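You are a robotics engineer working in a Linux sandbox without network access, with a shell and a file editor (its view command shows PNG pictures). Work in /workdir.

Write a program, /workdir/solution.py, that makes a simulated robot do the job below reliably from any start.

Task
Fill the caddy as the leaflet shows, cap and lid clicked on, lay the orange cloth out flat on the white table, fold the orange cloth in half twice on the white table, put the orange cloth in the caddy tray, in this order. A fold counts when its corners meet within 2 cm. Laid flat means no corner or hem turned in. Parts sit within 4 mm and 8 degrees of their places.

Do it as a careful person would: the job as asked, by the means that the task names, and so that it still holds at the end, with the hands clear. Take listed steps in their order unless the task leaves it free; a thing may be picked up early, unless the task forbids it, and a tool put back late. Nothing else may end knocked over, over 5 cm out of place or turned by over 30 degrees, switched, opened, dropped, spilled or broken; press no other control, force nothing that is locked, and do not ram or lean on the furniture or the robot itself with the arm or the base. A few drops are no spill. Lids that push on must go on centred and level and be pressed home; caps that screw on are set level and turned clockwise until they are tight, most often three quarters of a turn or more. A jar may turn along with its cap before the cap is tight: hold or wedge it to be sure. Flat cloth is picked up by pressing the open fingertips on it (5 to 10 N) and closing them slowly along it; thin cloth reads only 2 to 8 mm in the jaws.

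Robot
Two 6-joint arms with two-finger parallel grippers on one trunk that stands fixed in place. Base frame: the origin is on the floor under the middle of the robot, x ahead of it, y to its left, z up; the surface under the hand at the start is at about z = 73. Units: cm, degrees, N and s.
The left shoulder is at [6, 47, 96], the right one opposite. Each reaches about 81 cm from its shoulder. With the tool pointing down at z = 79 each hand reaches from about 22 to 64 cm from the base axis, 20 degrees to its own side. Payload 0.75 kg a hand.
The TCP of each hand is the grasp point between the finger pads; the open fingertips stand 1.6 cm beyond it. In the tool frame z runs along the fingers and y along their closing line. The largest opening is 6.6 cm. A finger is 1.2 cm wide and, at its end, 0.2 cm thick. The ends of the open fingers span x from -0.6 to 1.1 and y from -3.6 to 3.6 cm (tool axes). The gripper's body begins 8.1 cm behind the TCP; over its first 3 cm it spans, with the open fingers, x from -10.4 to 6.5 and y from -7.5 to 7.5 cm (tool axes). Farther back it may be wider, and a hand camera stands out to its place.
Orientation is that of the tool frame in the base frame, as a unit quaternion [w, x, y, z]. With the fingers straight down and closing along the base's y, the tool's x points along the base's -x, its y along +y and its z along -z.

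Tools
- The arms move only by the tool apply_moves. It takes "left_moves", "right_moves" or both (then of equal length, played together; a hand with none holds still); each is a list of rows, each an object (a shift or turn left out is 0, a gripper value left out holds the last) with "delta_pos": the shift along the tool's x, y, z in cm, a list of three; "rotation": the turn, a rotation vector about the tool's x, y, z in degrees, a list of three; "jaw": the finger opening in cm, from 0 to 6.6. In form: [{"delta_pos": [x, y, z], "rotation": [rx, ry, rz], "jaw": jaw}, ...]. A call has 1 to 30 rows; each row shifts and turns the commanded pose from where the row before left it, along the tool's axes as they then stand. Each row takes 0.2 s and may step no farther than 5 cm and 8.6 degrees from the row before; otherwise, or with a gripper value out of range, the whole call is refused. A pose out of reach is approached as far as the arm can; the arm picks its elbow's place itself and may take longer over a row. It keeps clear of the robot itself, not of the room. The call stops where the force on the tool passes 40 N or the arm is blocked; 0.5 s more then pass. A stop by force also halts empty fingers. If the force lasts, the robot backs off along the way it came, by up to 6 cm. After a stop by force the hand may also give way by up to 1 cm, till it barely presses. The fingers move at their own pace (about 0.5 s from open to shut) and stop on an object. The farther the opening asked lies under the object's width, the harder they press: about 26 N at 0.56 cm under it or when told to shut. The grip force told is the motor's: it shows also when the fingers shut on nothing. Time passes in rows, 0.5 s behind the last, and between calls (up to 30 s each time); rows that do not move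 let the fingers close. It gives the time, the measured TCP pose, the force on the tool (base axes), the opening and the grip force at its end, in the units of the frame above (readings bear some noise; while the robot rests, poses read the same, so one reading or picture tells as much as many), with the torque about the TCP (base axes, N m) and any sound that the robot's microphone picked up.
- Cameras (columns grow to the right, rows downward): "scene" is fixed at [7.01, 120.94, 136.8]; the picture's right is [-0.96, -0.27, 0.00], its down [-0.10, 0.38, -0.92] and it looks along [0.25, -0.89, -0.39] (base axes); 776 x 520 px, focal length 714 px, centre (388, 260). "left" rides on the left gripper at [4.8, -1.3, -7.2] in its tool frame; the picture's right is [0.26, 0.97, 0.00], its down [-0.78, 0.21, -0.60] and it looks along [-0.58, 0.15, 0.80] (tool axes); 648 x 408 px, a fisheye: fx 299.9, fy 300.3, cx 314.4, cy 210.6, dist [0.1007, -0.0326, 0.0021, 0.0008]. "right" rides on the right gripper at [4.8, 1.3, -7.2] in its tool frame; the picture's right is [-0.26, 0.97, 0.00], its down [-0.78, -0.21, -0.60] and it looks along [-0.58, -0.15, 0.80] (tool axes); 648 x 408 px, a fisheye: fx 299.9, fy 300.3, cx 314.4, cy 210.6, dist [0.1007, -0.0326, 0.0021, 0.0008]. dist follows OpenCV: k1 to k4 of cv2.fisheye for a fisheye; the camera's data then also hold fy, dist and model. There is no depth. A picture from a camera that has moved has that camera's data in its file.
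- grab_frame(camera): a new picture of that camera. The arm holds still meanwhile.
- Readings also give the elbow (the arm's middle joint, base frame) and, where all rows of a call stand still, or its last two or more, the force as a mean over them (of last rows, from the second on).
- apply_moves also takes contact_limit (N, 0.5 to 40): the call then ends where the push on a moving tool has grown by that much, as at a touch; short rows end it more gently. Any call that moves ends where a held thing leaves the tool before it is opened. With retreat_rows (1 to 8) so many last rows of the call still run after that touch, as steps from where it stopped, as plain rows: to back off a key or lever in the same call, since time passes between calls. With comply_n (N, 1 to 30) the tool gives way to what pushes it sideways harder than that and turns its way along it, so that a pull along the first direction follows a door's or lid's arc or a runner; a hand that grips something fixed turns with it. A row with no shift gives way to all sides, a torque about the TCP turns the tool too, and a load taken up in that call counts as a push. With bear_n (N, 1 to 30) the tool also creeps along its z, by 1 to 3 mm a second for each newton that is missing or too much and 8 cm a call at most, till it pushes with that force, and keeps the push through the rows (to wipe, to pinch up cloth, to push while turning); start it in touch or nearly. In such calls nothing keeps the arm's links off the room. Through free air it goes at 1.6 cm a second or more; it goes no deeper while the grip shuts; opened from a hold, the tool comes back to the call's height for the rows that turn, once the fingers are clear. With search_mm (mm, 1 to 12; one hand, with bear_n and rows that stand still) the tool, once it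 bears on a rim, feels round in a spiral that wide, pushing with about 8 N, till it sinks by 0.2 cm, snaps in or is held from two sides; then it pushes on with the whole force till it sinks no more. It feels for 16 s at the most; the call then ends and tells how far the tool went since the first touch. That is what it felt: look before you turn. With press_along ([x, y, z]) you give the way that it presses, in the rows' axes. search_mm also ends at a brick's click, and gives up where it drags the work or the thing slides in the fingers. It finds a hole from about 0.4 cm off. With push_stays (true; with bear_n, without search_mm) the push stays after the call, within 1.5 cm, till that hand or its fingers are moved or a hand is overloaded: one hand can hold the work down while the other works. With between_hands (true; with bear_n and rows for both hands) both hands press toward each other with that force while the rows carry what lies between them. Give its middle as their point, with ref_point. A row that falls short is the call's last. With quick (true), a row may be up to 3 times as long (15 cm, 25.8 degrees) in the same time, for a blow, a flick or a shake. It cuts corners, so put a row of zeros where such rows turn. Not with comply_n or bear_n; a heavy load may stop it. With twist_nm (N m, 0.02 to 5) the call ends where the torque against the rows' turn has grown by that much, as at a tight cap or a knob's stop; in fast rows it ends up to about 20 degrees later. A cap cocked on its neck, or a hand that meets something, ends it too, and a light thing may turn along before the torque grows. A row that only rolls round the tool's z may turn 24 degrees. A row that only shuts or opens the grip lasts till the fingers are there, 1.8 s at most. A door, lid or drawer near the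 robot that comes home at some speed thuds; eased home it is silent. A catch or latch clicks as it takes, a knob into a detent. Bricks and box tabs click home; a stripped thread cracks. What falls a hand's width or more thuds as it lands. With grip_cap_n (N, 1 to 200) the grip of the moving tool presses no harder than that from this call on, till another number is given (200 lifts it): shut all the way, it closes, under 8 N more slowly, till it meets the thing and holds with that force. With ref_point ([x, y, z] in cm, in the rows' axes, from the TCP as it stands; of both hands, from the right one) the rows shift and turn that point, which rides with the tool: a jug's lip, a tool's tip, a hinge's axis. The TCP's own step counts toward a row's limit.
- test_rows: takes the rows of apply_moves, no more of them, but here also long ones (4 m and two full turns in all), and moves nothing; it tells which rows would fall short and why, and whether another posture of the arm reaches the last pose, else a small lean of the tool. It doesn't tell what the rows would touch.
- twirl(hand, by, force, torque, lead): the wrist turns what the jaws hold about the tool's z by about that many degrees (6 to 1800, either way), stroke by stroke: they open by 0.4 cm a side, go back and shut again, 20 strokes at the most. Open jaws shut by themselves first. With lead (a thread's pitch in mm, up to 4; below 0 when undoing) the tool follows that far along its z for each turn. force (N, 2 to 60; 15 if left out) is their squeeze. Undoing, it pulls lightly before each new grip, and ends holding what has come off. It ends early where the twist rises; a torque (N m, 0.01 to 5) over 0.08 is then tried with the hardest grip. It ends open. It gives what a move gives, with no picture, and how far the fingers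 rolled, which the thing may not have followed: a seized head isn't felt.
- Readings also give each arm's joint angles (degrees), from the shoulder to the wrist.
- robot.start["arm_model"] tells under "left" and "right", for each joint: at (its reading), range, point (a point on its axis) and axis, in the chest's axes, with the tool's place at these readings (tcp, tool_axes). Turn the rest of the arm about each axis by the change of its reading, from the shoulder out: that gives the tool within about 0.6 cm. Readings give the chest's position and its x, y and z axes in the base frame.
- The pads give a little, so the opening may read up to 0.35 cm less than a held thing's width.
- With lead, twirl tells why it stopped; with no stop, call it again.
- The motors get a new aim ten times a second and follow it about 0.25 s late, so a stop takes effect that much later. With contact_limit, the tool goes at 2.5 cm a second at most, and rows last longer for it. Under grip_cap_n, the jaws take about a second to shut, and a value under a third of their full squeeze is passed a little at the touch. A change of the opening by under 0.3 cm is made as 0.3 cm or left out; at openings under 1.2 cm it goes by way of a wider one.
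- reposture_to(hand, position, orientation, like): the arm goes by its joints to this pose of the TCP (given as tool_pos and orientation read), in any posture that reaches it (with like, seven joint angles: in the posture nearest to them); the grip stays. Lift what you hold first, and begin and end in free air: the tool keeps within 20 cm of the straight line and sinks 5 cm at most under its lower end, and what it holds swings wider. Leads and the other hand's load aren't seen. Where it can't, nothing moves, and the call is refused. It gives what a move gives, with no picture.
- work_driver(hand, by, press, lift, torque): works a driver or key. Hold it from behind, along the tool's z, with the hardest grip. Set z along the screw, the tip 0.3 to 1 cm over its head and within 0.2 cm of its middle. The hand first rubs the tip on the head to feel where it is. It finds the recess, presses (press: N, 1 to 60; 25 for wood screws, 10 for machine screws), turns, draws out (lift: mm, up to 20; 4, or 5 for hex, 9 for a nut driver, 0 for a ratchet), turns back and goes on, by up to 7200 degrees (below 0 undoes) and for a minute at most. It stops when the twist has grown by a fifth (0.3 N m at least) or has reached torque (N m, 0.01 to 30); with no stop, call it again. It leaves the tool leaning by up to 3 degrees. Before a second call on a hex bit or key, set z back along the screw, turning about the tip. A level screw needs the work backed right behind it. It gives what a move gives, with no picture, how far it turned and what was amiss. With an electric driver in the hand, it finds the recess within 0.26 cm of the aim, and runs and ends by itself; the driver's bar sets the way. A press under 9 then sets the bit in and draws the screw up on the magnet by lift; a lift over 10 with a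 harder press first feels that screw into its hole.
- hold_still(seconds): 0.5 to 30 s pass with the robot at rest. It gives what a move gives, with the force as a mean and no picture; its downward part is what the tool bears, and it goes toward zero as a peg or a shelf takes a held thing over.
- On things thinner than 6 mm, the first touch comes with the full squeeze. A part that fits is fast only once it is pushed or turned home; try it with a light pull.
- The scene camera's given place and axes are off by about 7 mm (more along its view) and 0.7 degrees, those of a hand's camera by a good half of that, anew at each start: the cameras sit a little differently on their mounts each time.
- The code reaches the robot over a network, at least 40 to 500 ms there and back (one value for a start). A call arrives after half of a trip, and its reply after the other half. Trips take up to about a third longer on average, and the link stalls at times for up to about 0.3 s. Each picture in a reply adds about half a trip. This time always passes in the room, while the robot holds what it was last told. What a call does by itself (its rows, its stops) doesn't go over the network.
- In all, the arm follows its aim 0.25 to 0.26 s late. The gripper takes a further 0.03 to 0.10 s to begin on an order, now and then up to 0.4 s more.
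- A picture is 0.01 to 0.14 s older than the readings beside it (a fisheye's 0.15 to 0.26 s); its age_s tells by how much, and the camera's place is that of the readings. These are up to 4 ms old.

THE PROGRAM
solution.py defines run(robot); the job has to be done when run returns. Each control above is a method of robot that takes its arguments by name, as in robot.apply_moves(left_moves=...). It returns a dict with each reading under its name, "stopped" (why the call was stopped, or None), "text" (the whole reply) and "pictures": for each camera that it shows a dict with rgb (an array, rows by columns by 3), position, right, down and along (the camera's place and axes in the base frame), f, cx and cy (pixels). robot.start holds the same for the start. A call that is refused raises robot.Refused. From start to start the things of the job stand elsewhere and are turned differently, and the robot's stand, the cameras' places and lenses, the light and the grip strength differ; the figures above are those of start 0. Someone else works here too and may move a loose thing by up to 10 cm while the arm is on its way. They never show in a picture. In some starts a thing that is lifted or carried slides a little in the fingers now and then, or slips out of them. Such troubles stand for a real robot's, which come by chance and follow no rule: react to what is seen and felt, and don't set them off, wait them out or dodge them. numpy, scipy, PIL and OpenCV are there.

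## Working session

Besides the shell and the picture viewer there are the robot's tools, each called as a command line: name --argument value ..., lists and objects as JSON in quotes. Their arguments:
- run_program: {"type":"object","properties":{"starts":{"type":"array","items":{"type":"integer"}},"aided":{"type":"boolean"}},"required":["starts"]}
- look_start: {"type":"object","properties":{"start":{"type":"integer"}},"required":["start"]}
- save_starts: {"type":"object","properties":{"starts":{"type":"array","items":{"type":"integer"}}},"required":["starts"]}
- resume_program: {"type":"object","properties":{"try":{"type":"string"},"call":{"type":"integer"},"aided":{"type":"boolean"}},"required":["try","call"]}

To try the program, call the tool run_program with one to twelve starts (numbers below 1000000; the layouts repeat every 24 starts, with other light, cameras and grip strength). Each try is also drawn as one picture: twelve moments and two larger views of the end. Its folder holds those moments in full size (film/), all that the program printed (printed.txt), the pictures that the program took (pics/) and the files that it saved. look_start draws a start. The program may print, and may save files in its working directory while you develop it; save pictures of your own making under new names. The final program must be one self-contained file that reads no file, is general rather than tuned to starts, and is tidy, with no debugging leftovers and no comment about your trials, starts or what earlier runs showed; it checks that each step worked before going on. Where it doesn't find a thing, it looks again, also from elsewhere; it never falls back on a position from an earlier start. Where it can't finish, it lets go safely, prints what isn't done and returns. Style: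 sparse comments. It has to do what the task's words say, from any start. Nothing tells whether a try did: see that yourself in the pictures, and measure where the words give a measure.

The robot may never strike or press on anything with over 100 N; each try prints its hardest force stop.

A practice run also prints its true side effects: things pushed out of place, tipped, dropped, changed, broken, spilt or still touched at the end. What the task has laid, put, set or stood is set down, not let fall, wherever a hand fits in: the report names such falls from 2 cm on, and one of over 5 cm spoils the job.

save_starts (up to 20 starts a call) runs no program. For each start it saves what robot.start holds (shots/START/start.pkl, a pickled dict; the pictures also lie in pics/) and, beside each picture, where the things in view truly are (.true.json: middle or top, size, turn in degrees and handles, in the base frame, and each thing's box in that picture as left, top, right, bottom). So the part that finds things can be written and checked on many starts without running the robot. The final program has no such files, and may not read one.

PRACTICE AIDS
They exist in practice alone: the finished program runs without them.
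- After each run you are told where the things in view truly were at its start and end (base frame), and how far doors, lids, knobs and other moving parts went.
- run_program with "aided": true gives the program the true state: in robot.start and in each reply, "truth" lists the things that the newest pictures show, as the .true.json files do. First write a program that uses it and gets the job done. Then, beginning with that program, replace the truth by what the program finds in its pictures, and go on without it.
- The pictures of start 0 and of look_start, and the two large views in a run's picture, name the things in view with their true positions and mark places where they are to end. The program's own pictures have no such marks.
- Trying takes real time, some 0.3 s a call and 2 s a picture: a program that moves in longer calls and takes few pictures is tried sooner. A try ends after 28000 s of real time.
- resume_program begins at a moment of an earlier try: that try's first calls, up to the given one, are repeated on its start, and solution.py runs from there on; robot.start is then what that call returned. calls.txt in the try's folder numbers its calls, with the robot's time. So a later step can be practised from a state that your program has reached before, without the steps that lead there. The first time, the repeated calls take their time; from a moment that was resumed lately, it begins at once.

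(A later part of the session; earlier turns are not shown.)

run_program --starts '[101,102,103,104,105,106,107,108,109,110,111,112]' --aided true

```text
start 101: the program ran to its end; ended at 1016 s after 619 calls; force stops 0; side effects: none; picture: runs/042_start101/film.png
truly, at the start (base frame, cm): screen spray middle [35.6, -4.5, 77.8], turned 3.0 degrees; dust brush middle [29.7, -16.1, 79.1], turned -90.0 degrees; putty tin middle [29.3, -27.2, 74.8], turned -111.0 degrees; spray cap middle [36.2, 15.4, 74.5], turned -96.0 degrees; putty lid middle [33.2, 5.5, 73.6], turned 2.0 degrees; orange cloth middle [52.7, 2.6, 74.3], its own corners [[44.3, 9.6, 73.2], [45.3, 2.9, 73.1], [56.2, -6.5, 73.1], [57.3, 7.2, 74.5]], 30% lying open; white table top [56.8, 33.0, 73.0], turned -90.0 degrees; caddy tray top [45.3, -20.0, 73.6], turned -90.0 degrees; brush stand middle [29.7, -16.1, 74.2], turned -90.0 degrees; cleaning caddy middle [48.2, -20.0, 74.8], turned -90.0 degrees
truly, at the end (base frame, cm): screen spray middle [57.4, -14.3, 78.4], turned -80.0 degrees; dust brush middle [57.4, -20.3, 79.1], turned -97.0 degrees; putty tin middle [57.3, -26.1, 75.4], turned 139.0 degrees; spray cap middle [57.4, -14.3, 82.3], turned -173.0 degrees; putty lid middle [57.3, -26.1, 77.1], turned 30.0 degrees; orange cloth middle [34.2, 8.7, 73.3], its own corners [[27.6, 22.5, 73.1], [28.3, -4.7, 74.3], [28.2, -4.9, 73.5], [28.4, 22.3, 73.6]], 49% lying open; white table top [56.8, 33.0, 73.0], turned -90.0 degrees; caddy tray top [45.1, -20.2, 73.6], turned -90.0 degrees; brush stand middle [29.8, -16.0, 74.2], turned -91.0 degrees; cleaning caddy middle [48.0, -20.2, 74.8], turned -90.0 degrees

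start 102: the program ran to its end; ended at 1010 s after 506 calls; force stops 0; side effects: none; picture: runs/042_start102/film.png
truly, at the start (base frame, cm): screen spray middle [28.9, -16.9, 77.8], turned 172.0 degrees; dust brush middle [29.1, -22.9, 79.1], turned -82.0 degrees; putty tin middle [29.1, -32.0, 74.8], turned 83.0 degrees; spray cap middle [33.1, -10.8, 74.5], turned 29.0 degrees; putty lid middle [36.8, 14.5, 73.6], turned -83.0 degrees; orange cloth middle [51.2, -1.9, 74.9], its own corners [[42.6, 4.0, 73.3], [43.2, -2.3, 73.1], [57.1, -11.4, 73.1], [52.9, 3.9, 73.6]], 23% lying open; white table top [56.8, 28.0, 73.0], turned -90.0 degrees; caddy tray top [45.3, -25.0, 73.6], turned -90.0 degrees; brush stand middle [29.1, -22.9, 74.2], turned -82.0 degrees; cleaning caddy middle [48.2, -25.0, 74.8], turned -90.0 degrees; leaflet middle [75.9, -13.9, 86.3], turned -86.0 degrees
truly, at the end (base frame, cm): screen spray middle [57.7, -18.9, 78.4], turned 81.0 degrees; dust brush middle [57.7, -25.0, 79.1], turned -93.0 degrees; putty tin middle [57.8, -30.7, 75.4], turned -40.0 degrees; spray cap middle [57.7, -18.9, 82.3], turned 19.0 degrees; putty lid middle [57.8, -30.7, 77.1], turned -132.0 degrees; orange cloth middle [39.8, 4.6, 73.2], its own corners [[26.6, 18.6, 73.3], [26.5, -8.5, 73.1], [52.0, -9.3, 74.4], [53.5, 16.9, 73.5]], 97% lying open; white table top [56.8, 28.0, 73.0], turned -90.0 degrees; caddy tray top [45.4, -25.0, 73.6], turned -90.0 degrees; brush stand middle [29.3, -22.9, 74.2], turned -82.0 degrees; cleaning caddy middle [48.3, -25.0, 74.8], turned -90.0 degrees

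start 103: the program ran to its end; ended at 583 s after 349 calls; force stops 0; side effects: none; picture: runs/042_start103/film.png
truly, at the start (base frame, cm): screen spray middle [38.8, -2.5, 77.8], turned 122.0 degrees; dust brush middle [30.2, -44.2, 79.1], turned -100.0 degrees; putty tin middle [34.1, -26.0, 74.8], turned -35.0 degrees; spray cap middle [29.4, -38.5, 74.5], turned 106.0 degrees; putty lid middle [31.4, -15.3, 73.6], turned 161.0 degrees; orange cloth middle [52.0, -16.9, 74.4], its own corners [[41.6, -10.9, 73.6], [46.9, -16.3, 73.1], [56.1, -26.4, 73.1], [56.2, -12.1, 75.6]], 31% lying open; white table top [56.8, 13.0, 73.0], turned -90.0 degrees; caddy tray top [45.3, -40.0, 73.6], turned -90.0 degrees; brush stand middle [30.2, -44.2, 74.2], turned -100.0 degrees; cleaning caddy middle [48.2, -40.0, 74.8], turned -90.0 degrees
truly, at the end (base frame, cm): screen spray middle [57.7, -34.0, 78.4], turned 15.0 degrees; dust brush middle [57.7, -40.0, 79.1], turned -106.0 degrees; putty tin middle [57.7, -45.8, 75.4], turned -75.0 degrees; spray cap middle [57.7, -34.0, 82.3], turned 167.0 degrees; putty lid middle [57.7, -45.8, 77.1], turned 135.0 degrees; orange cloth middle [44.6, -39.8, 73.9], its own corners [[50.9, -33.3, 74.6], [50.7, -32.9, 73.8], [50.3, -32.7, 73.7], [50.7, -32.9, 73.7]], 26% lying open; white table top [56.8, 13.0, 73.0], turned -90.0 degrees; caddy tray top [45.4, -40.0, 73.6], turned -90.0 degrees; brush stand middle [30.3, -44.1, 74.2], turned -100.0 degrees; cleaning caddy middle [48.3, -40.0, 74.8], turned -90.0 degrees; green t-shirt middle [50.2, 34.1, 76.5], its own corners (two of the hem, then the upper outer ends) [[52.6, 28.1, 73.1], [47.9, 33.2, 73.1], [51.2, 44.9, 73.1], [54.1, 36.6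, 73.1]], the middle of its top edge [52.4, 35.7, 80.7], 17% lying open; leaflet middle [73.7, -29.6, 86.3], turned -89.0 degrees

start 104: the program ran to its end; ended at 1064 s after 624 calls; force stops 0; side effects: none; picture: runs/042_start104/film.png
truly, at the start (base frame, cm): screen spray middle [36.0, -15.1, 77.8], turned -90.0 degrees; dust brush middle [31.0, -26.5, 79.1], turned -110.0 degrees; putty tin middle [29.6, -39.0, 74.8], turned 111.0 degrees; spray cap middle [37.9, -7.1, 74.5], turned 15.0 degrees; putty lid middle [38.1, 3.7, 73.6], turned 43.0 degrees; orange cloth middle [56.6, -7.7, 75.1], its own corners [[50.1, -0.4, 74.7], [52.1, -8.1, 73.1], [61.4, -16.4, 73.1], [57.6, -4.0, 73.0]], 21% lying open; white table top [56.8, 23.0, 73.0], turned -90.0 degrees; caddy tray top [45.3, -30.0, 73.6], turned -90.0 degrees; cleaning caddy middle [48.2, -30.0, 74.8], turned -90.0 degrees; brush stand middle [31.0, -26.5, 74.2], turned -110.0 degrees
truly, at the end (base frame, cm): screen spray middle [58.0, -24.0, 78.4], turned 179.0 degrees; dust brush middle [58.0, -29.9, 79.1], turned -108.0 degrees; putty tin middle [58.0, -35.7, 75.4], turned 25.0 degrees; spray cap middle [58.0, -24.0, 82.3], turned 16.0 degrees; putty lid middle [58.0, -35.7, 77.1], turned 14.0 degrees; orange cloth middle [35.7, -1.9, 73.5], its own corners [[29.0, 4.8, 73.2], [30.5, 5.1, 73.3], [26.9, 3.4, 73.5], [39.3, -3.8, 74.7]], 27% lying open; white table top [56.8, 23.0, 73.0], turned -90.0 degrees; caddy tray top [45.7, -30.0, 73.6], turned -90.0 degrees; brush stand middle [31.1, -26.4, 74.2], turned -110.0 degrees

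start 105: the program ran to its end; ended at 765 s after 411 calls; force stops 0; side effects: none; picture: runs/042_start105/film.png
truly, at the start (base frame, cm): screen spray middle [31.4, -27.0, 77.8], turned -32.0 degrees; dust brush middle [28.9, -36.9, 79.1], turned -80.0 degrees; putty tin middle [30.3, -44.1, 74.8], turned -168.0 degrees; spray cap middle [33.3, 2.5, 74.5], turned -54.0 degrees; putty lid middle [35.8, -19.7, 73.6], turned -5.0 degrees; orange cloth middle [53.0, -12.6, 75.1], its own corners [[47.0, -4.6, 73.4], [48.3, -11.4, 73.1], [56.7, -22.2, 73.1], [53.6, -8.9, 73.1]], 20% lying open; white table top [56.8, 18.0, 73.0], turned -90.0 degrees; caddy tray top [45.3, -35.0, 73.6], turned -90.0 degrees; brush stand middle [28.9, -36.9, 74.2], turned -80.0 degrees; cleaning caddy middle [48.2, -35.0, 74.8], turned -90.0 degrees; leaflet middle [74.0, -24.5, 86.3], turned -96.0 degrees
truly, at the end (base frame, cm): screen spray middle [57.6, -29.0, 78.4], turned -117.0 degrees; dust brush middle [57.7, -35.0, 79.1], turned 16.0 degrees; putty tin middle [57.6, -40.8, 75.4], turned 74.0 degrees; putty lid middle [57.6, -40.8, 77.1], turned 37.0 degrees; orange cloth middle [49.9, 1.0, 74.0], its own corners [[40.0, -2.6, 73.1], [49.3, 16.1, 73.3], [44.4, -2.3, 73.3], [47.2, -3.8, 73.0]], 26% lying open; white table top [56.8, 18.0, 73.0], turned -90.0 degrees; caddy tray top [45.3, -35.0, 73.6], turned -90.0 degrees; leaflet middle [74.0, -24.5, 86.3], turned -96.0 degrees; cleaning caddy middle [48.2, -35.0, 74.8], turned -90.0 degrees; green t-shirt middle [50.2, 39.1, 76.5], its own corners (two of the hem, then the upper outer ends) [[52.6, 33.1, 73.1], [47.9, 38.2, 73.1], [51.2, 49.9, 73.1], [54.1, 41.6, 73.1]], the middle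 of its top edge [52.4, 40.7, 80.7], 17% lying open; brush stand middle [28.7, -37.0, 74.2], turned -79.0 degrees

start 106: the program ran to its end; ended at 881 s after 393 calls; force stops 0; side effects: none; picture: runs/042_start106/film.png
truly, at the start (base frame, cm): screen spray middle [32.1, -5.5, 77.8], turned 2.0 degrees; dust brush middle [28.6, -35.0, 79.1], turned -97.0 degrees; putty tin middle [28.1, -42.3, 74.8], turned -37.0 degrees; spray cap middle [38.2, -20.4, 74.5], turned 20.0 degrees; putty lid middle [36.5, -12.0, 73.6], turned -177.0 degrees; orange cloth middle [51.2, -9.7, 74.7], its own corners [[43.0, -3.5, 73.6], [45.2, -10.5, 73.0], [55.0, -19.3, 73.1], [52.6, -4.0, 73.6]], 23% lying open; white table top [56.8, 18.0, 73.0], turned -90.0 degrees; caddy tray top [45.3, -35.0, 73.6], turned -90.0 degrees; cleaning caddy middle [48.2, -35.0, 74.8], turned -90.0 degrees; brush stand middle [28.6, -35.0, 74.2], turned -97.0 degrees
truly, at the end (base frame, cm): screen spray middle [57.7, -29.0, 78.4], turned -101.0 degrees; dust brush middle [57.7, -35.0, 79.1], turned -51.0 degrees; putty tin middle [57.7, -40.8, 75.4], turned -150.0 degrees; spray cap middle [57.7, -29.0, 82.3], turned 14.0 degrees; putty lid middle [57.7, -40.8, 77.1], turned -105.0 degrees; orange cloth middle [40.3, 1.4, 73.2], its own corners [[27.2, 15.4, 73.7], [27.6, -11.4, 73.9], [52.1, -12.4, 74.3], [51.7, 13.9, 74.0]], 94% lying open; white table top [56.8, 18.0, 73.0], turned -90.0 degrees; caddy tray top [45.4, -35.0, 73.6], turned -90.0 degrees; green t-shirt middle [50.2, 39.1, 76.5], its own corners (two of the hem, then the upper outer ends) [[52.6, 33.1, 73.1], [47.9, 38.2, 73.1], [51.2, 49.9, 73.1], [54.1, 41.6, 73.1]], the middle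 of its top edge [52.4, 40.7, 80.7], 17% lying open; brush stand middle [28.6, -35.0, 74.2], turned -97.0 degrees

start 107: the program ran to its end; ended at 759 s after 355 calls; force stops 0; side effects: none; picture: runs/042_start107/film.png
truly, at the start (base frame, cm): screen spray middle [41.9, -11.7, 77.8], turned 42.0 degrees; dust brush middle [29.9, -25.9, 79.1], turned -101.0 degrees; putty tin middle [30.1, -15.5, 74.8], turned 14.0 degrees; spray cap middle [31.5, -33.8, 74.5], turned 32.0 degrees; putty lid middle [31.4, -4.7, 73.6], turned 179.0 degrees; orange cloth middle [54.3, -0.2, 74.7], its own corners [[44.9, 3.7, 73.6], [49.7, 0.3, 73.1], [59.2, -9.5, 73.1], [54.2, 4.9, 74.2]], 24% lying open; white table top [56.8, 28.0, 73.0], turned -90.0 degrees; caddy tray top [45.3, -25.0, 73.6], turned -90.0 degrees; brush stand middle [29.9, -25.9, 74.2], turned -101.0 degrees; cleaning caddy middle [48.2, -25.0, 74.8], turned -90.0 degrees
truly, at the end (base frame, cm): screen spray middle [57.4, -19.1, 78.4], turned -41.0 degrees; dust brush middle [57.5, -25.0, 79.1], turned -101.0 degrees; putty tin middle [57.5, -30.8, 75.4], turned -8.0 degrees; spray cap middle [57.4, -19.1, 82.3], turned 102.0 degrees; putty lid middle [57.5, -30.8, 77.1], turned 157.0 degrees; orange cloth middle [45.4, -23.0, 74.2], its own corners [[51.0, -15.5, 76.0], [50.7, -16.0, 76.4], [45.2, -23.5, 73.9], [51.8, -17.7, 74.0]], 26% lying open; white table top [56.8, 28.0, 73.0], turned -90.0 degrees; caddy tray top [45.2, -25.1, 73.6], turned -90.0 degrees; brush stand middle [30.0, -25.9, 74.2], turned -101.0 degrees; cleaning caddy middle [48.1, -25.1, 74.8], turned -90.0 degrees; green t-shirt middle [50.2, 49.1, 76.5], its own corners (two of the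 hem, then the upper outer ends) [[52.6, 43.1, 73.1], [47.9, 48.2, 73.1], [51.2, 59.9, 73.1], [54.1, 51.6, 73.1]], the middle of its top edge [52.4, 50.7, 80.7], 17% lying open; leaflet middle [74.4, -7.2, 86.3], turned -87.0 degrees

start 108: the program ran to its end; ended at 984 s after 485 calls; force stops 2, the hardest at 40 N; side effects: none; picture: runs/042_start108/film.png
truly, at the start (base frame, cm): screen spray middle [38.3, -8.9, 77.8], turned -18.0 degrees; dust brush middle [36.1, -21.4, 79.1], turned -97.0 degrees; putty tin middle [33.5, -35.0, 74.8], turned -95.0 degrees; spray cap middle [31.5, -5.2, 74.5], turned 30.0 degrees; putty lid middle [45.5, 15.8, 73.6], turned -120.0 degrees; orange cloth middle [57.5, 1.3, 74.6], its own corners [[47.2, 6.0, 73.7], [52.1, 1.4, 73.1], [64.2, -5.6, 73.1], [62.6, 6.3, 76.8]], 26% lying open; white table top [61.8, 28.0, 73.0], turned -90.0 degrees; caddy tray top [50.3, -25.0, 73.6], turned -90.0 degrees; brush stand middle [36.1, -21.4, 74.2], turned -97.0 degrees; cleaning caddy middle [53.2, -25.0, 74.8], turned -90.0 degrees; green t-shirt middle [55.2, 49.2, 76.5], its own corners (two of the hem, then the upper outer ends) [[57.6, 43.1, 73.1], [52.9, 48.2, 73.1], [56.2, 59.9, 73.1], [59.0, 51.6, 73.1]], the middle of its top edge [57.3, 50.8, 80.7], 17% lying open
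truly, at the end (base frame, cm): screen spray middle [62.7, -19.0, 78.4], turned -88.0 degrees; dust brush middle [62.7, -25.0, 79.1], turned -97.0 degrees; putty tin middle [62.7, -30.8, 75.4], turned -30.0 degrees; spray cap middle [62.7, -19.0, 82.3], turned -12.0 degrees; putty lid middle [62.7, -30.8, 77.1], turned -51.0 degrees; orange cloth middle [43.7, 4.0, 73.3], its own corners [[56.6, -7.9, 73.7], [58.2, 15.3, 73.9], [31.2, 18.5, 73.1], [30.5, -5.5, 73.2]], 92% lying open; white table top [61.8, 28.0, 73.0], turned -90.0 degrees; caddy tray top [50.3, -25.0, 73.6], turned -90.0 degrees; brush stand middle [36.1, -21.4, 74.2], turned -97.0 degrees; cleaning caddy middle [53.2, -25.0, 74.8], turned -90.0 degrees

start 109: the program ran to its end; ended at 1053 s after 626 calls; force stops 0; side effects: none; picture: runs/042_start109/film.png
truly, at the start (base frame, cm): screen spray middle [33.5, 15.2, 77.8], turned 95.0 degrees; dust brush middle [30.8, -24.8, 79.1], turned -82.0 degrees; putty tin middle [28.0, -32.8, 74.8], turned 44.0 degrees; spray cap middle [33.2, -6.1, 74.5], turned 161.0 degrees; putty lid middle [31.3, 2.9, 73.6], turned 110.0 degrees; orange cloth middle [49.4, -0.2, 74.4], its own corners [[39.1, 4.4, 73.4], [43.7, 0.2, 73.1], [54.9, -9.3, 73.1], [52.8, 4.6, 74.3]], 30% lying open; white table top [56.8, 28.0, 73.0], turned -90.0 degrees; caddy tray top [45.3, -25.0, 73.6], turned -90.0 degrees; brush stand middle [30.8, -24.8, 74.2], turned -82.0 degrees; cleaning caddy middle [48.2, -25.0, 74.8], turned -90.0 degrees; green t-shirt middle [50.2, 49.1, 76.5], its own corners (two of the hem, then the upper outer ends) [[52.6, 43.1, 73.1], [47.9, 48.2, 73.1], [51.2, 59.9, 73.1], [54.1, 51.6, 73.1]], the middle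 of its top edge [52.4, 50.7, 80.7], 17% lying open; leaflet middle [75.0, -11.0, 86.3], turned -81.0 degrees
truly, at the end (base frame, cm): screen spray middle [57.5, -19.1, 78.4], turned 5.0 degrees; dust brush middle [57.5, -25.0, 79.1], turned -88.0 degrees; putty tin middle [57.5, -30.8, 75.4], turned -54.0 degrees; spray cap middle [57.5, -19.1, 82.3], turned 157.0 degrees; putty lid middle [57.5, -30.8, 77.1], turned 131.0 degrees; orange cloth middle [43.9, 4.0, 73.4], its own corners [[51.1, 20.3, 73.9], [29.3, 6.1, 73.5], [52.6, -7.2, 74.2], [54.1, -6.4, 73.1]], 59% lying open; white table top [56.8, 28.0, 73.0], turned -90.0 degrees; caddy tray top [45.2, -25.1, 73.6], turned -90.0 degrees; brush stand middle [30.8, -24.8, 74.2], turned -82.0 degrees; cleaning caddy middle [48.1, -25.1, 74.8], turned -90.0 degrees

start 110: the program ran to its end; ended at 1229 s after 673 calls; force stops 0; side effects: none; picture: runs/042_start110/film.png
truly, at the start (base frame, cm): screen spray middle [31.9, -19.6, 77.8], turned -31.0 degrees; dust brush middle [31.0, -25.7, 79.1], turned -80.0 degrees; putty tin middle [28.5, -33.4, 74.8], turned 37.0 degrees; spray cap middle [34.3, -1.8, 74.5], turned -115.0 degrees; putty lid middle [29.2, -9.1, 73.6], turned 106.0 degrees; orange cloth middle [47.6, -1.9, 74.8], its own corners [[37.0, 0.9, 73.5], [41.5, -3.6, 73.1], [55.2, -8.8, 73.1], [48.1, 4.7, 74.6]], 24% lying open; white table top [56.8, 28.0, 73.0], turned -90.0 degrees; caddy tray top [45.3, -25.0, 73.6], turned -90.0 degrees; brush stand middle [31.0, -25.7, 74.2], turned -80.0 degrees; cleaning caddy middle [48.2, -25.0, 74.8], turned -90.0 degrees
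truly, at the end (base frame, cm): screen spray middle [57.5, -18.7, 78.4], turned -114.0 degrees; dust brush middle [57.7, -24.7, 79.1], turned -85.0 degrees; putty tin middle [57.7, -30.5, 75.4], turned -64.0 degrees; spray cap middle [57.5, -18.7, 82.3], turned -118.0 degrees; putty lid middle [57.7, -30.5, 77.1], turned 47.0 degrees; orange cloth middle [36.9, -1.7, 73.5], its own corners [[29.3, 4.9, 73.6], [43.6, -5.2, 73.5], [30.3, 5.9, 74.1], [29.4, 4.5, 73.5]], 27% lying open; white table top [56.8, 28.0, 73.0], turned -90.0 degrees; caddy tray top [45.3, -24.8, 73.6], turned -90.0 degrees; brush stand middle [31.1, -25.8, 74.2], turned -80.0 degrees; cleaning caddy middle [48.2, -24.8, 74.8], turned -90.0 degrees

start 111: the program ran to its end; ended at 825 s after 419 calls; force stops 0; side effects: none; picture: runs/042_start111/film.png
truly, at the start (base frame, cm): screen spray middle [40.4, -16.3, 77.8], turned 6.0 degrees; dust brush middle [30.9, -31.3, 79.1], turned -92.0 degrees; putty tin middle [30.6, -39.9, 74.8], turned 81.0 degrees; spray cap middle [28.1, -20.2, 74.5], turned -26.0 degrees; putty lid middle [28.9, 4.0, 73.6], turned 49.0 degrees; orange cloth middle [55.9, -7.6, 74.7], its own corners [[46.1, -4.2, 73.7], [50.8, -7.4, 73.1], [62.3, -15.6, 73.1], [56.8, -2.9, 74.8]], 23% lying open; white table top [56.8, 23.0, 73.0], turned -90.0 degrees; caddy tray top [45.3, -30.0, 73.6], turned -90.0 degrees; cleaning caddy middle [48.2, -30.0, 74.8], turned -90.0 degrees; brush stand middle [30.9, -31.3, 74.2], turned -92.0 degrees; leaflet middle [77.1, -20.3, 86.3], turned -94.0 degrees
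truly, at the end (base frame, cm): screen spray middle [57.6, -24.0, 78.4], turned -78.0 degrees; dust brush middle [57.6, -30.0, 79.1], turned -75.0 degrees; putty tin middle [57.7, -35.8, 75.4], turned 8.0 degrees; spray cap middle [57.6, -24.0, 82.3], turned -82.0 degrees; putty lid middle [57.7, -35.8, 77.1], turned -1.0 degrees; orange cloth middle [43.7, -2.4, 73.3], its own corners [[49.1, 10.9, 73.5], [30.8, 9.8, 73.1], [31.9, -11.7, 73.3], [49.0, -7.4, 73.4]], 70% lying open; white table top [56.8, 23.0, 73.0], turned -90.0 degrees; caddy tray top [45.3, -30.0, 73.6], turned -90.0 degrees; brush stand middle [31.1, -31.4, 74.2], turned -92.0 degrees; cleaning caddy middle [48.2, -30.0, 74.8], turned -90.0 degrees; green t-shirt middle [50.2, 44.1, 76.5], its own corners (two of the hem, then the upper outer ends) [[52.6, 38.1, 73.1], [47.9, 43.2, 73.1], [51.2, 54.9, 73.1], [54.1, 46.6, 73.1]], the middle of its top edge [52.4, 45.7, 80.7], 17% lying open

start 112: the program ran to its end; ended at 835 s after 371 calls; force stops 0; side effects: none; picture: runs/042_start112/film.png
truly, at the start (base frame, cm): screen spray middle [39.3, -8.4, 77.8], turned 169.0 degrees; dust brush middle [29.3, -40.8, 79.1], turned -86.0 degrees; putty tin middle [28.6, -49.4, 74.8], turned 105.0 degrees; spray cap middle [35.4, -26.9, 74.5], turned -126.0 degrees; putty lid middle [33.4, -14.6, 73.6], turned 94.0 degrees; orange cloth middle [52.8, -12.6, 74.7], its own corners [[43.6, -7.6, 73.1], [46.2, -14.8, 73.1], [59.7, -20.9, 73.1], [50.9, -5.0, 73.1]], 25% lying open; white table top [56.8, 13.0, 73.0], turned -90.0 degrees; caddy tray top [45.3, -40.0, 73.6], turned -90.0 degrees; brush stand middle [29.3, -40.8, 74.2], turned -86.0 degrees; cleaning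 caddy middle [48.2, -40.0, 74.8], turned -90.0 degrees
truly, at the end (base frame, cm): screen spray middle [57.7, -34.0, 78.4], turned 66.0 degrees; dust brush middle [57.8, -40.0, 79.1], turned 13.0 degrees; putty tin middle [57.8, -45.8, 75.4], turned -3.0 degrees; spray cap middle [57.7, -34.0, 82.3], turned -166.0 degrees; putty lid middle [57.8, -45.8, 77.1], turned 58.0 degrees; orange cloth middle [45.0, -3.0, 73.4], its own corners [[52.5, 6.1, 74.6], [30.6, 7.1, 73.1], [36.5, -18.0, 74.8], [50.5, -11.0, 73.1]], 71% lying open; white table top [56.8, 13.0, 73.0], turned -90.0 degrees; caddy tray top [45.4, -40.0, 73.6], turned -90.0 degrees; green t-shirt middle [50.2, 34.1, 76.5], its own corners (two of the hem, then the upper outer ends) [[52.6, 28.1, 73.1], [47.9, 33.2, 73.1], [51.2, 44.9, 73.1], [54.1, 36.6, 73.1]], the middle of its top edge [52.4, 35.7, 80.7], 17% lying open; brush stand middle [29.3, -40.7, 74.2], turned -85.0 degrees
```

```bash
cd /workdir; python tmp/sm.py 042 2>&1 | head -150; wc -l src/*.py
```

```text
042_start101 !left !opped in row 4 (right hand): i !topped in row 4 (right hand):  !force KeyError: 'time'  |#1[139] 0.30 Pl:0.17 Pr:0.2 T28  |#2[163] 0.68 rp rp Hl:0.17 Hr:0.2 T22  |#3[193] 0.95 s1.2  |#4[206] 0.95 s1.2 Pl:0.26 Pr:0.23 T20  |#5[227] 0.80 s2.1 Hl:0.2 Hr:0.2 T24  |#6[246] 0.96 s0.5  |#7[258] 0.96 s0.5 !reach Hl:0.26 Hr:0.33  |#8[291] 0.49  |#9[294] 0.49 Pl:0.3 Pr:0.4 T21  |#10[311] 0.49 Pl:0.23 Pr:0.2 T20  |#11[328] 0.77 s0.9 Hl:0.17 Hr:0.17 T24  |#12[351] 0.96 s0.7  |#13[367] 0.96 s0.6 rp Hl:0.3 Hr:0.2 !left T36  |#14[400] 0.35 Pl:0.17 Pr:0.17 T17  |#15[420] 0.92 s2.0  |#16[462] 0.93 s1.6 Pl:0.36 Pr:0.17 T20  |#17[479] 0.84 s1.9  |#18[520] 0.86 s1.8 rp rp rp Hl:0.26 Hr:0.17 T22  |#19[555] 0.96 s0.4  |#20[567] 0.96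 s0.4 rp rp !reach Hl:0.17 Hr:0.17  |#21[617] 0.49  |#22[619] 0.49
042_start102 !force !force !opped in row 4 (right hand): i !force KeyError: 'time'  |#1[143] 0.23 Pl:0.07 Pr:0.19 Pl1:0.17 T17  |#2[170] 0.86 s1.8  |#3[182] 0.86 s1.7 rp Hl:0.19 Hr:0.22 T22  |#4[206] 0.92 s0.9  |#5[225] 0.93 s1.3 Hl:0.14 Hr:0.19  |#6[286] 0.47  |#7[295] 0.47 Hl:0.19 Hr:0.26  |#8[366] 0.25  |#9[369] 0.25 Pl:0.22 Pr:0.36 T17  |#10[391] 0.38 !left Pl:0.17 Pr:0.19 T28  |#11[411] 0.60 rp Hl:0.19 Hr:0.26 T25  |#12[436] 0.95 s0.6  |#13[448] 0.95 s0.6 Hl:0.62 Hr:0.22 T25  |#14[468] 0.89 s1.3  |#15[487] 0.91 s1.0 Hl:0.19 Hr:0.19 T24  |#16[506] 0.97 s0.5
042_start103 !force !force !force KeyError: 'time'  |#1[136] 0.31 SHAKE Pr:0.27  |#2[149] 0.30 Pl:0.8 Pr:0.4 T23  |#3[168] 0.53 Pl:0.23 Pr:0.23 T20  |#4[185] 0.79 Hl:0.15 Hr:0.4 T25  |#5[205] 0.98 s1.6  |#6[217] 0.98 s0.6 Hl:0.53 Hr:0.21  |#7[262] 0.51  |#8[271] 0.51  |#9[280] 0.50 Hl:0.23 Hr:0.19  |#10[319] 0.26 rp rp Hr:0.63 END [4.06 6.68 1.6  3.86 7.08 0.8  3.46 7.28 0.7  3.86 7.08 0.7 ] [0.1 0.4 0.5 0.9 1.  1.2] 1581
042_start104 !opped in row 4 (right hand): i !force !force !opped in row 4 (right hand): i !force !force !force KeyError: 'time'  |#1[156] 0.21 SHAKE NOPLAN  |#2[165] 0.21 NOPLAN  |#3[176] 0.21 NOPLAN  |#4[186] 0.21 Pl:0.32 Pr:0.0 Pr1:0.21 T18  |#5[215] 0.44 !left Pl:0.21 Pr:0.32 T15  |#6[234] 0.58 Pl:0.21 Pr:0.24 T14  |#7[252] 0.67 Hl:0.21 Hr:0.17 T24  |#8[274] 0.92 s1.1  |#9[294] 0.93 s0.8 Hl:0.24 Hr:0.21 T25  |#10[314] 0.96 s1.2  |#11[326] 0.96 s1.2 Hl:0.21 Hr:0.38  |#12[364] 0.49  |#13[374] 0.48 Hl:0.24 Hr:0.35  |#14[450] 0.27  |#15[453] 0.27 Pl:0.32 Pr:0.42 T18  |#16[472] 0.66 Hl:0.21 Hr:0.73 T26  |#17[493] 0.94 s0.6  |#18[505] 0.94 s0.7 Hl:0.7 Hr:0.17  |#19[543] 0.50  |#20[552] 0.49  |#21[561] 0.50 Hl:0.88 Hr:0.28  |#22[622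] 0.27  |#23[624] 0.27
042_start105 !force !force KeyError: 'time'  |#1[116] 0.20 NOPLAN  |#2[123] 0.20 NOPLAN  |#3[129] 0.20 NOPLAN  |#4[135] 0.20 NOPLAN  |#5[141] 0.20 SHAKE Pr:0.0 Pr1:0.0 Pr2:0.82  |#6[168] 0.48 Pl:0.31 Pr:0.24 T20  |#7[190] 0.93 s1.0  |#8[202] 0.93 s0.7 NOPLAN  |#9[207] 0.93 s0.7  |#10[219] 0.93 s0.6 Pl:0.2 Pr:0.0 Pr1:0.41 T18  |#11[242] 0.78 s2.8 Hl:0.51 Hr:0.2 T24  |#12[262] 0.97 s1.5  |#13[274] 0.97 s1.3 Hl:0.17 Hr:0.2 !left T21  |#14[294] 0.30 Pl:0.24 Pr:0.1 !left T20  |#15[309] 0.21 Pl:0.27 Pr:0.34 T16  |#16[331] 0.32 Pl:0.2 Pr:0.2 T29  |#17[356] 0.26 !left Pl:0.2 Pr:0.31 T17  |#18[375] 0.29 !left Pl:0.24 Pr:0.34 T21  |#19[396] 0.26 Pl:0.37 Pr:0.34 T18 raise Trouble('the cloth would not lie flat') <run_path>.Trouble: the cloth would not lie flat
042_start106 !force !opped in row 4 (right hand): i !force KeyError: 'time'  |#1[121] 0.23 Pl:0.31 Pr:0.27 T24  |#2[144] 0.42 !reach Pl:0.0 Pr:0.19 Pl1:0.22 T14  |#3[173] 0.40 Pl:0.14 Pr:0.29 T28  |#4[193] 0.41 Pl:0.15 Pr:0.2 T19  |#5[209] 0.76 rp rp Hl:0.19 Hr:0.15 T23  |#6[238] 0.96 s0.8  |#7[262] 0.95 s0.8 Pl:0.0 Pr:0.17 !left Pl1:0.15 T18  |#8[287] 0.69 Hl:0.19 Hr:0.22 T22  |#9[308] 0.83 s0.7 Pl:0.17 Pr:0.2 T21  |#10[325] 0.64 Pl:0.22 Hr:0.26 T22  |#11[343] 0.90 s3.2 Hl:0.19 Hr:0.19 T23  |#12[362] 0.92 s0.6  |#13[374] 0.92 s0.6 Hl:0.2 Hr:0.19 T23  |#14[393] 0.94 s0.8
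042_start107 !force !force KeyError: 'time'  |#1[123] 0.24 Pl:0.3 Pr:0.22 T16  |#2[142] 0.59 !left Pl:0.22 Pr:0.14 T18  |#3[160] 0.76 Hl:0.2 Hr:0.16 T24  |#4[180] 0.96 s0.8  |#5[199] 0.96 s0.9 Pl:0.18 Pr:0.18 T21  |#6[216] 0.94 s0.9  |#7[235] 0.94 s0.9 Hl:0.2 Hr:0.17  |#8[280] 0.49  |#9[289] 0.48 Hl:0.17 Hr:0.43  |#10[335] 0.27 Hr:0.78 END [ 5.48  9.5   3.    5.17  9.    3.4  -0.37  1.54  0.9   6.26  7.29  1.  ] [ 0.7  3.1  3.1  8.8  9.6 10.1] 1974
042_start108 !force !force KeyError: 'time'  |#1[142] 0.26 SHAKE Pl:0.26  |#2[154] 0.33 Pl:0.7 Pr:0.19 T21  |#3[173] 0.34 Pl:0.32 Pr:0.19 T29  |#4[192] 0.43 Pl:0.26 Pr:0.26 T18  |#5[208] 0.76 !force Hl:0.16 Hr:0.35 T23  |#6[229] 0.95 s1.0  |#7[241] 0.95 s1.0 !left Pl:0.19 Pr:0.19 T20  |#8[259] 0.76 Hl:0.26 Hr:0.26 T20  |#9[278] 0.79 s1.7 Hl:0.48 Pr:0.54 T23  |#10[300] 0.85 s1.6  |#11[316] 0.85 s1.7 Hl:0.19 Pr:0.38 T22  |#12[334] 0.84 s1.4  |#13[372] 0.87 s1.7 Hl:0.19 Hr:0.19 T24  |#14[391] 0.96 s1.3  |#15[404] 0.96 s1.2 Hl:0.22 Hr:0.19 T25 !force  |#16[425] 0.93 s1.5  |#17[444] 0.94 s1.6 Pl:0.22 Hr:0.16 T22  |#18[461] 0.75 rp Hl:0.67 Hr:0.19 T22  |#19[485] 0.92 s1.4
042_start109 !force !opped in row 4 (right hand): i !force KeyError: 'time'  |#1[159] 0.30 Pl:0.34 Pr:0.29 T27  |#2[183] 0.51 Pl:0.22 Pr:0.33 T19  |#3[201] 0.74 rp Hl:0.66 Hr:0.19 !left T30  |#4[231] 0.28 NOPLAN  |#5[237] 0.28 NOPLAN  |#6[243] 0.28 NOPLAN  |#7[249] 0.28 NOPLAN  |#8[255] 0.28 Pl:0.2 Pr:0.22 T21  |#9[274] 0.91 s3.2 Hl:0.18 Hr:0.21 T24  |#10[293] 0.98 s0.8  |#11[305] 0.98 s0.8 Hl:0.2 Hr:0.16  |#12[343] 0.50  |#13[352] 0.49  |#14[361] 0.50  |#15[370] 0.50  |#16[379] 0.50  |#17[388] 0.50  |#18[397] 0.50  |#19[406] 0.50  |#20[409] 0.50 Pl:0.41 Pr:0.22 T20  |#21[425] 0.83 s2.2 Hl:0.2 Hr:0.16 T23  |#22[445] 0.95 s0.9  |#23[464] 0.96 s0.9 NOPLAN  |#24[469]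 0.96 s0.9  |#25[481] 0.96 s0.9 Hl:0.28 Hr:0.18  |#26[526] 0.49  |#27[535] 0.48  |#28[544] 0.50  |#29[553] 0.50  |#30[562] 0.50  |#31[571] 0.50  |#32[580] 0.50  |#33[589] 0.50  |#34[592] 0.50 rp rp rp Hl:0.41 Hr:0.25 T25  |#35[626] 0.59
042_start110 !force !opped in row 4 (right hand): i !force !force !force KeyError: 'time'  |#1[141] 0.24 Pl:0.38 Pr:0.4 T16  |#2[161] 0.73 Hl:0.22 Hr:0.2 T25  |#3[181] 0.98 s0.5  |#4[193] 0.98 s0.5 Hl:0.18 Hr:0.2  |#5[231] 0.51  |#6[241] 0.49  |#7[250] 0.50 Hl:0.89 Hr:0.31  |#8[311] 0.28  |#9[313] 0.28 Pl:0.31 Pr:0.98 T17  |#10[331] 0.59 Hl:0.74 Hr:0.89 !left T36  |#11[358] 0.28 SHAKE Pl:0.35  |#12[370] 0.32 Pl:0.34 Pr:0.23 T26  |#13[390] 0.50 Pl:0.41 Pr:0.2 T15  |#14[406] 0.69 Hl:0.22 Pr:0.29 T23  |#15[425] 0.91 s1.3  |#16[444] 0.92 s0.9 rp Hl:0.18 Hr:0.86 T26  |#17[469] 0.95 s0.9  |#18[488] 0.96 s0.8 Hl:0.18 Pr:0.83 T24  |#19[506] 0.97 s0.6  |#20[518] 0.97 s0.7 Hl:0.17 Hr:0.38  |#21[556] 0.51  |#22[565] 0.50  |#23[574] 0.50 Hl:0.38 Hr:0.16  |#24[673] 0.27
042_start111 !force !force KeyError: 'time'  |#1[119] 0.23 Pl:0.26 Pr:0.3 T29  |#2[145] 0.52 Pl:0.22 Pr:0.18 T18  |#3[162] 0.71 Hl:0.18 Hr:0.41 T23  |#4[181] 0.97 s0.5  |#5[193] 0.97 s0.5 Hl:0.18 Hr:0.18  |#6[243] 0.51  |#7[252] 0.46  |#8[254] 0.46 Pl:0.22 Pr:0.33 T20  |#9[271] 0.33 Pl:0.3 Pr:0.33 T23  |#10[288] 0.28 Pl:0.26 Pr:0.26 T25  |#11[308] 0.31 Pl:0.22 Pr:0.22 T22  |#12[326] 0.34 Pl:0.33 Pr:0.26 T19  |#13[343] 0.45 Pl:0.3 Pr:0.22 T17  |#14[360] 0.45 Pl:0.22 Pr:0.48 T19  |#15[383] 0.60 Pl:0.18 Pr:0.41 T16  |#16[400] 0.68 Hl:0.33 Hr:0.3 T20  |#17[419] 0.70
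042_start112 !force !force !force !force KeyError: 'time'  |#1[131] 0.25 SHAKE Pr:0.43  |#2[144] 0.31 !reach Pl:0.25 Pr:0.28 T23  |#3[165] 0.61 Hl:0.59 Hr:0.81 !left T27  |#4[184] 0.27 Pl:0.28 Pr:0.25 !left T14  |#5[199] 0.31 Pl:0.22 Pr:0.62 T31  |#6[223] 0.41 Pl:0.34 Pr:0.4 T13  |#7[240] 0.39 Pl:0.19 Pr:0.62 T27  |#8[261] 0.27 Pl:0.4 Pr:1.02 T27  |#9[279] 0.31 Pl:0.43 Pr:0.37 T31  |#10[298] 0.33 !left Pl:0.19 Pr:0.25 T27  |#11[316] 0.34 !left Pl:0.25 Pr:0.99 T27  |#12[335] 0.35 Pl:0.99 Pr:0.34 T16  |#13[352] 0.52 Pl:0.15 Pr:0.19 T17  |#14[371] 0.71
    80 src/a_core.py
   135 src/b_view.py
   355 src/c_models.py
   310 src/d_arm.py
   150 src/e_cell.py
   137 src/f_sheet.py
   483 src/g_cloth.py
   157 src/h_fold.py
   317 src/i_fill.py
  2124 total
```

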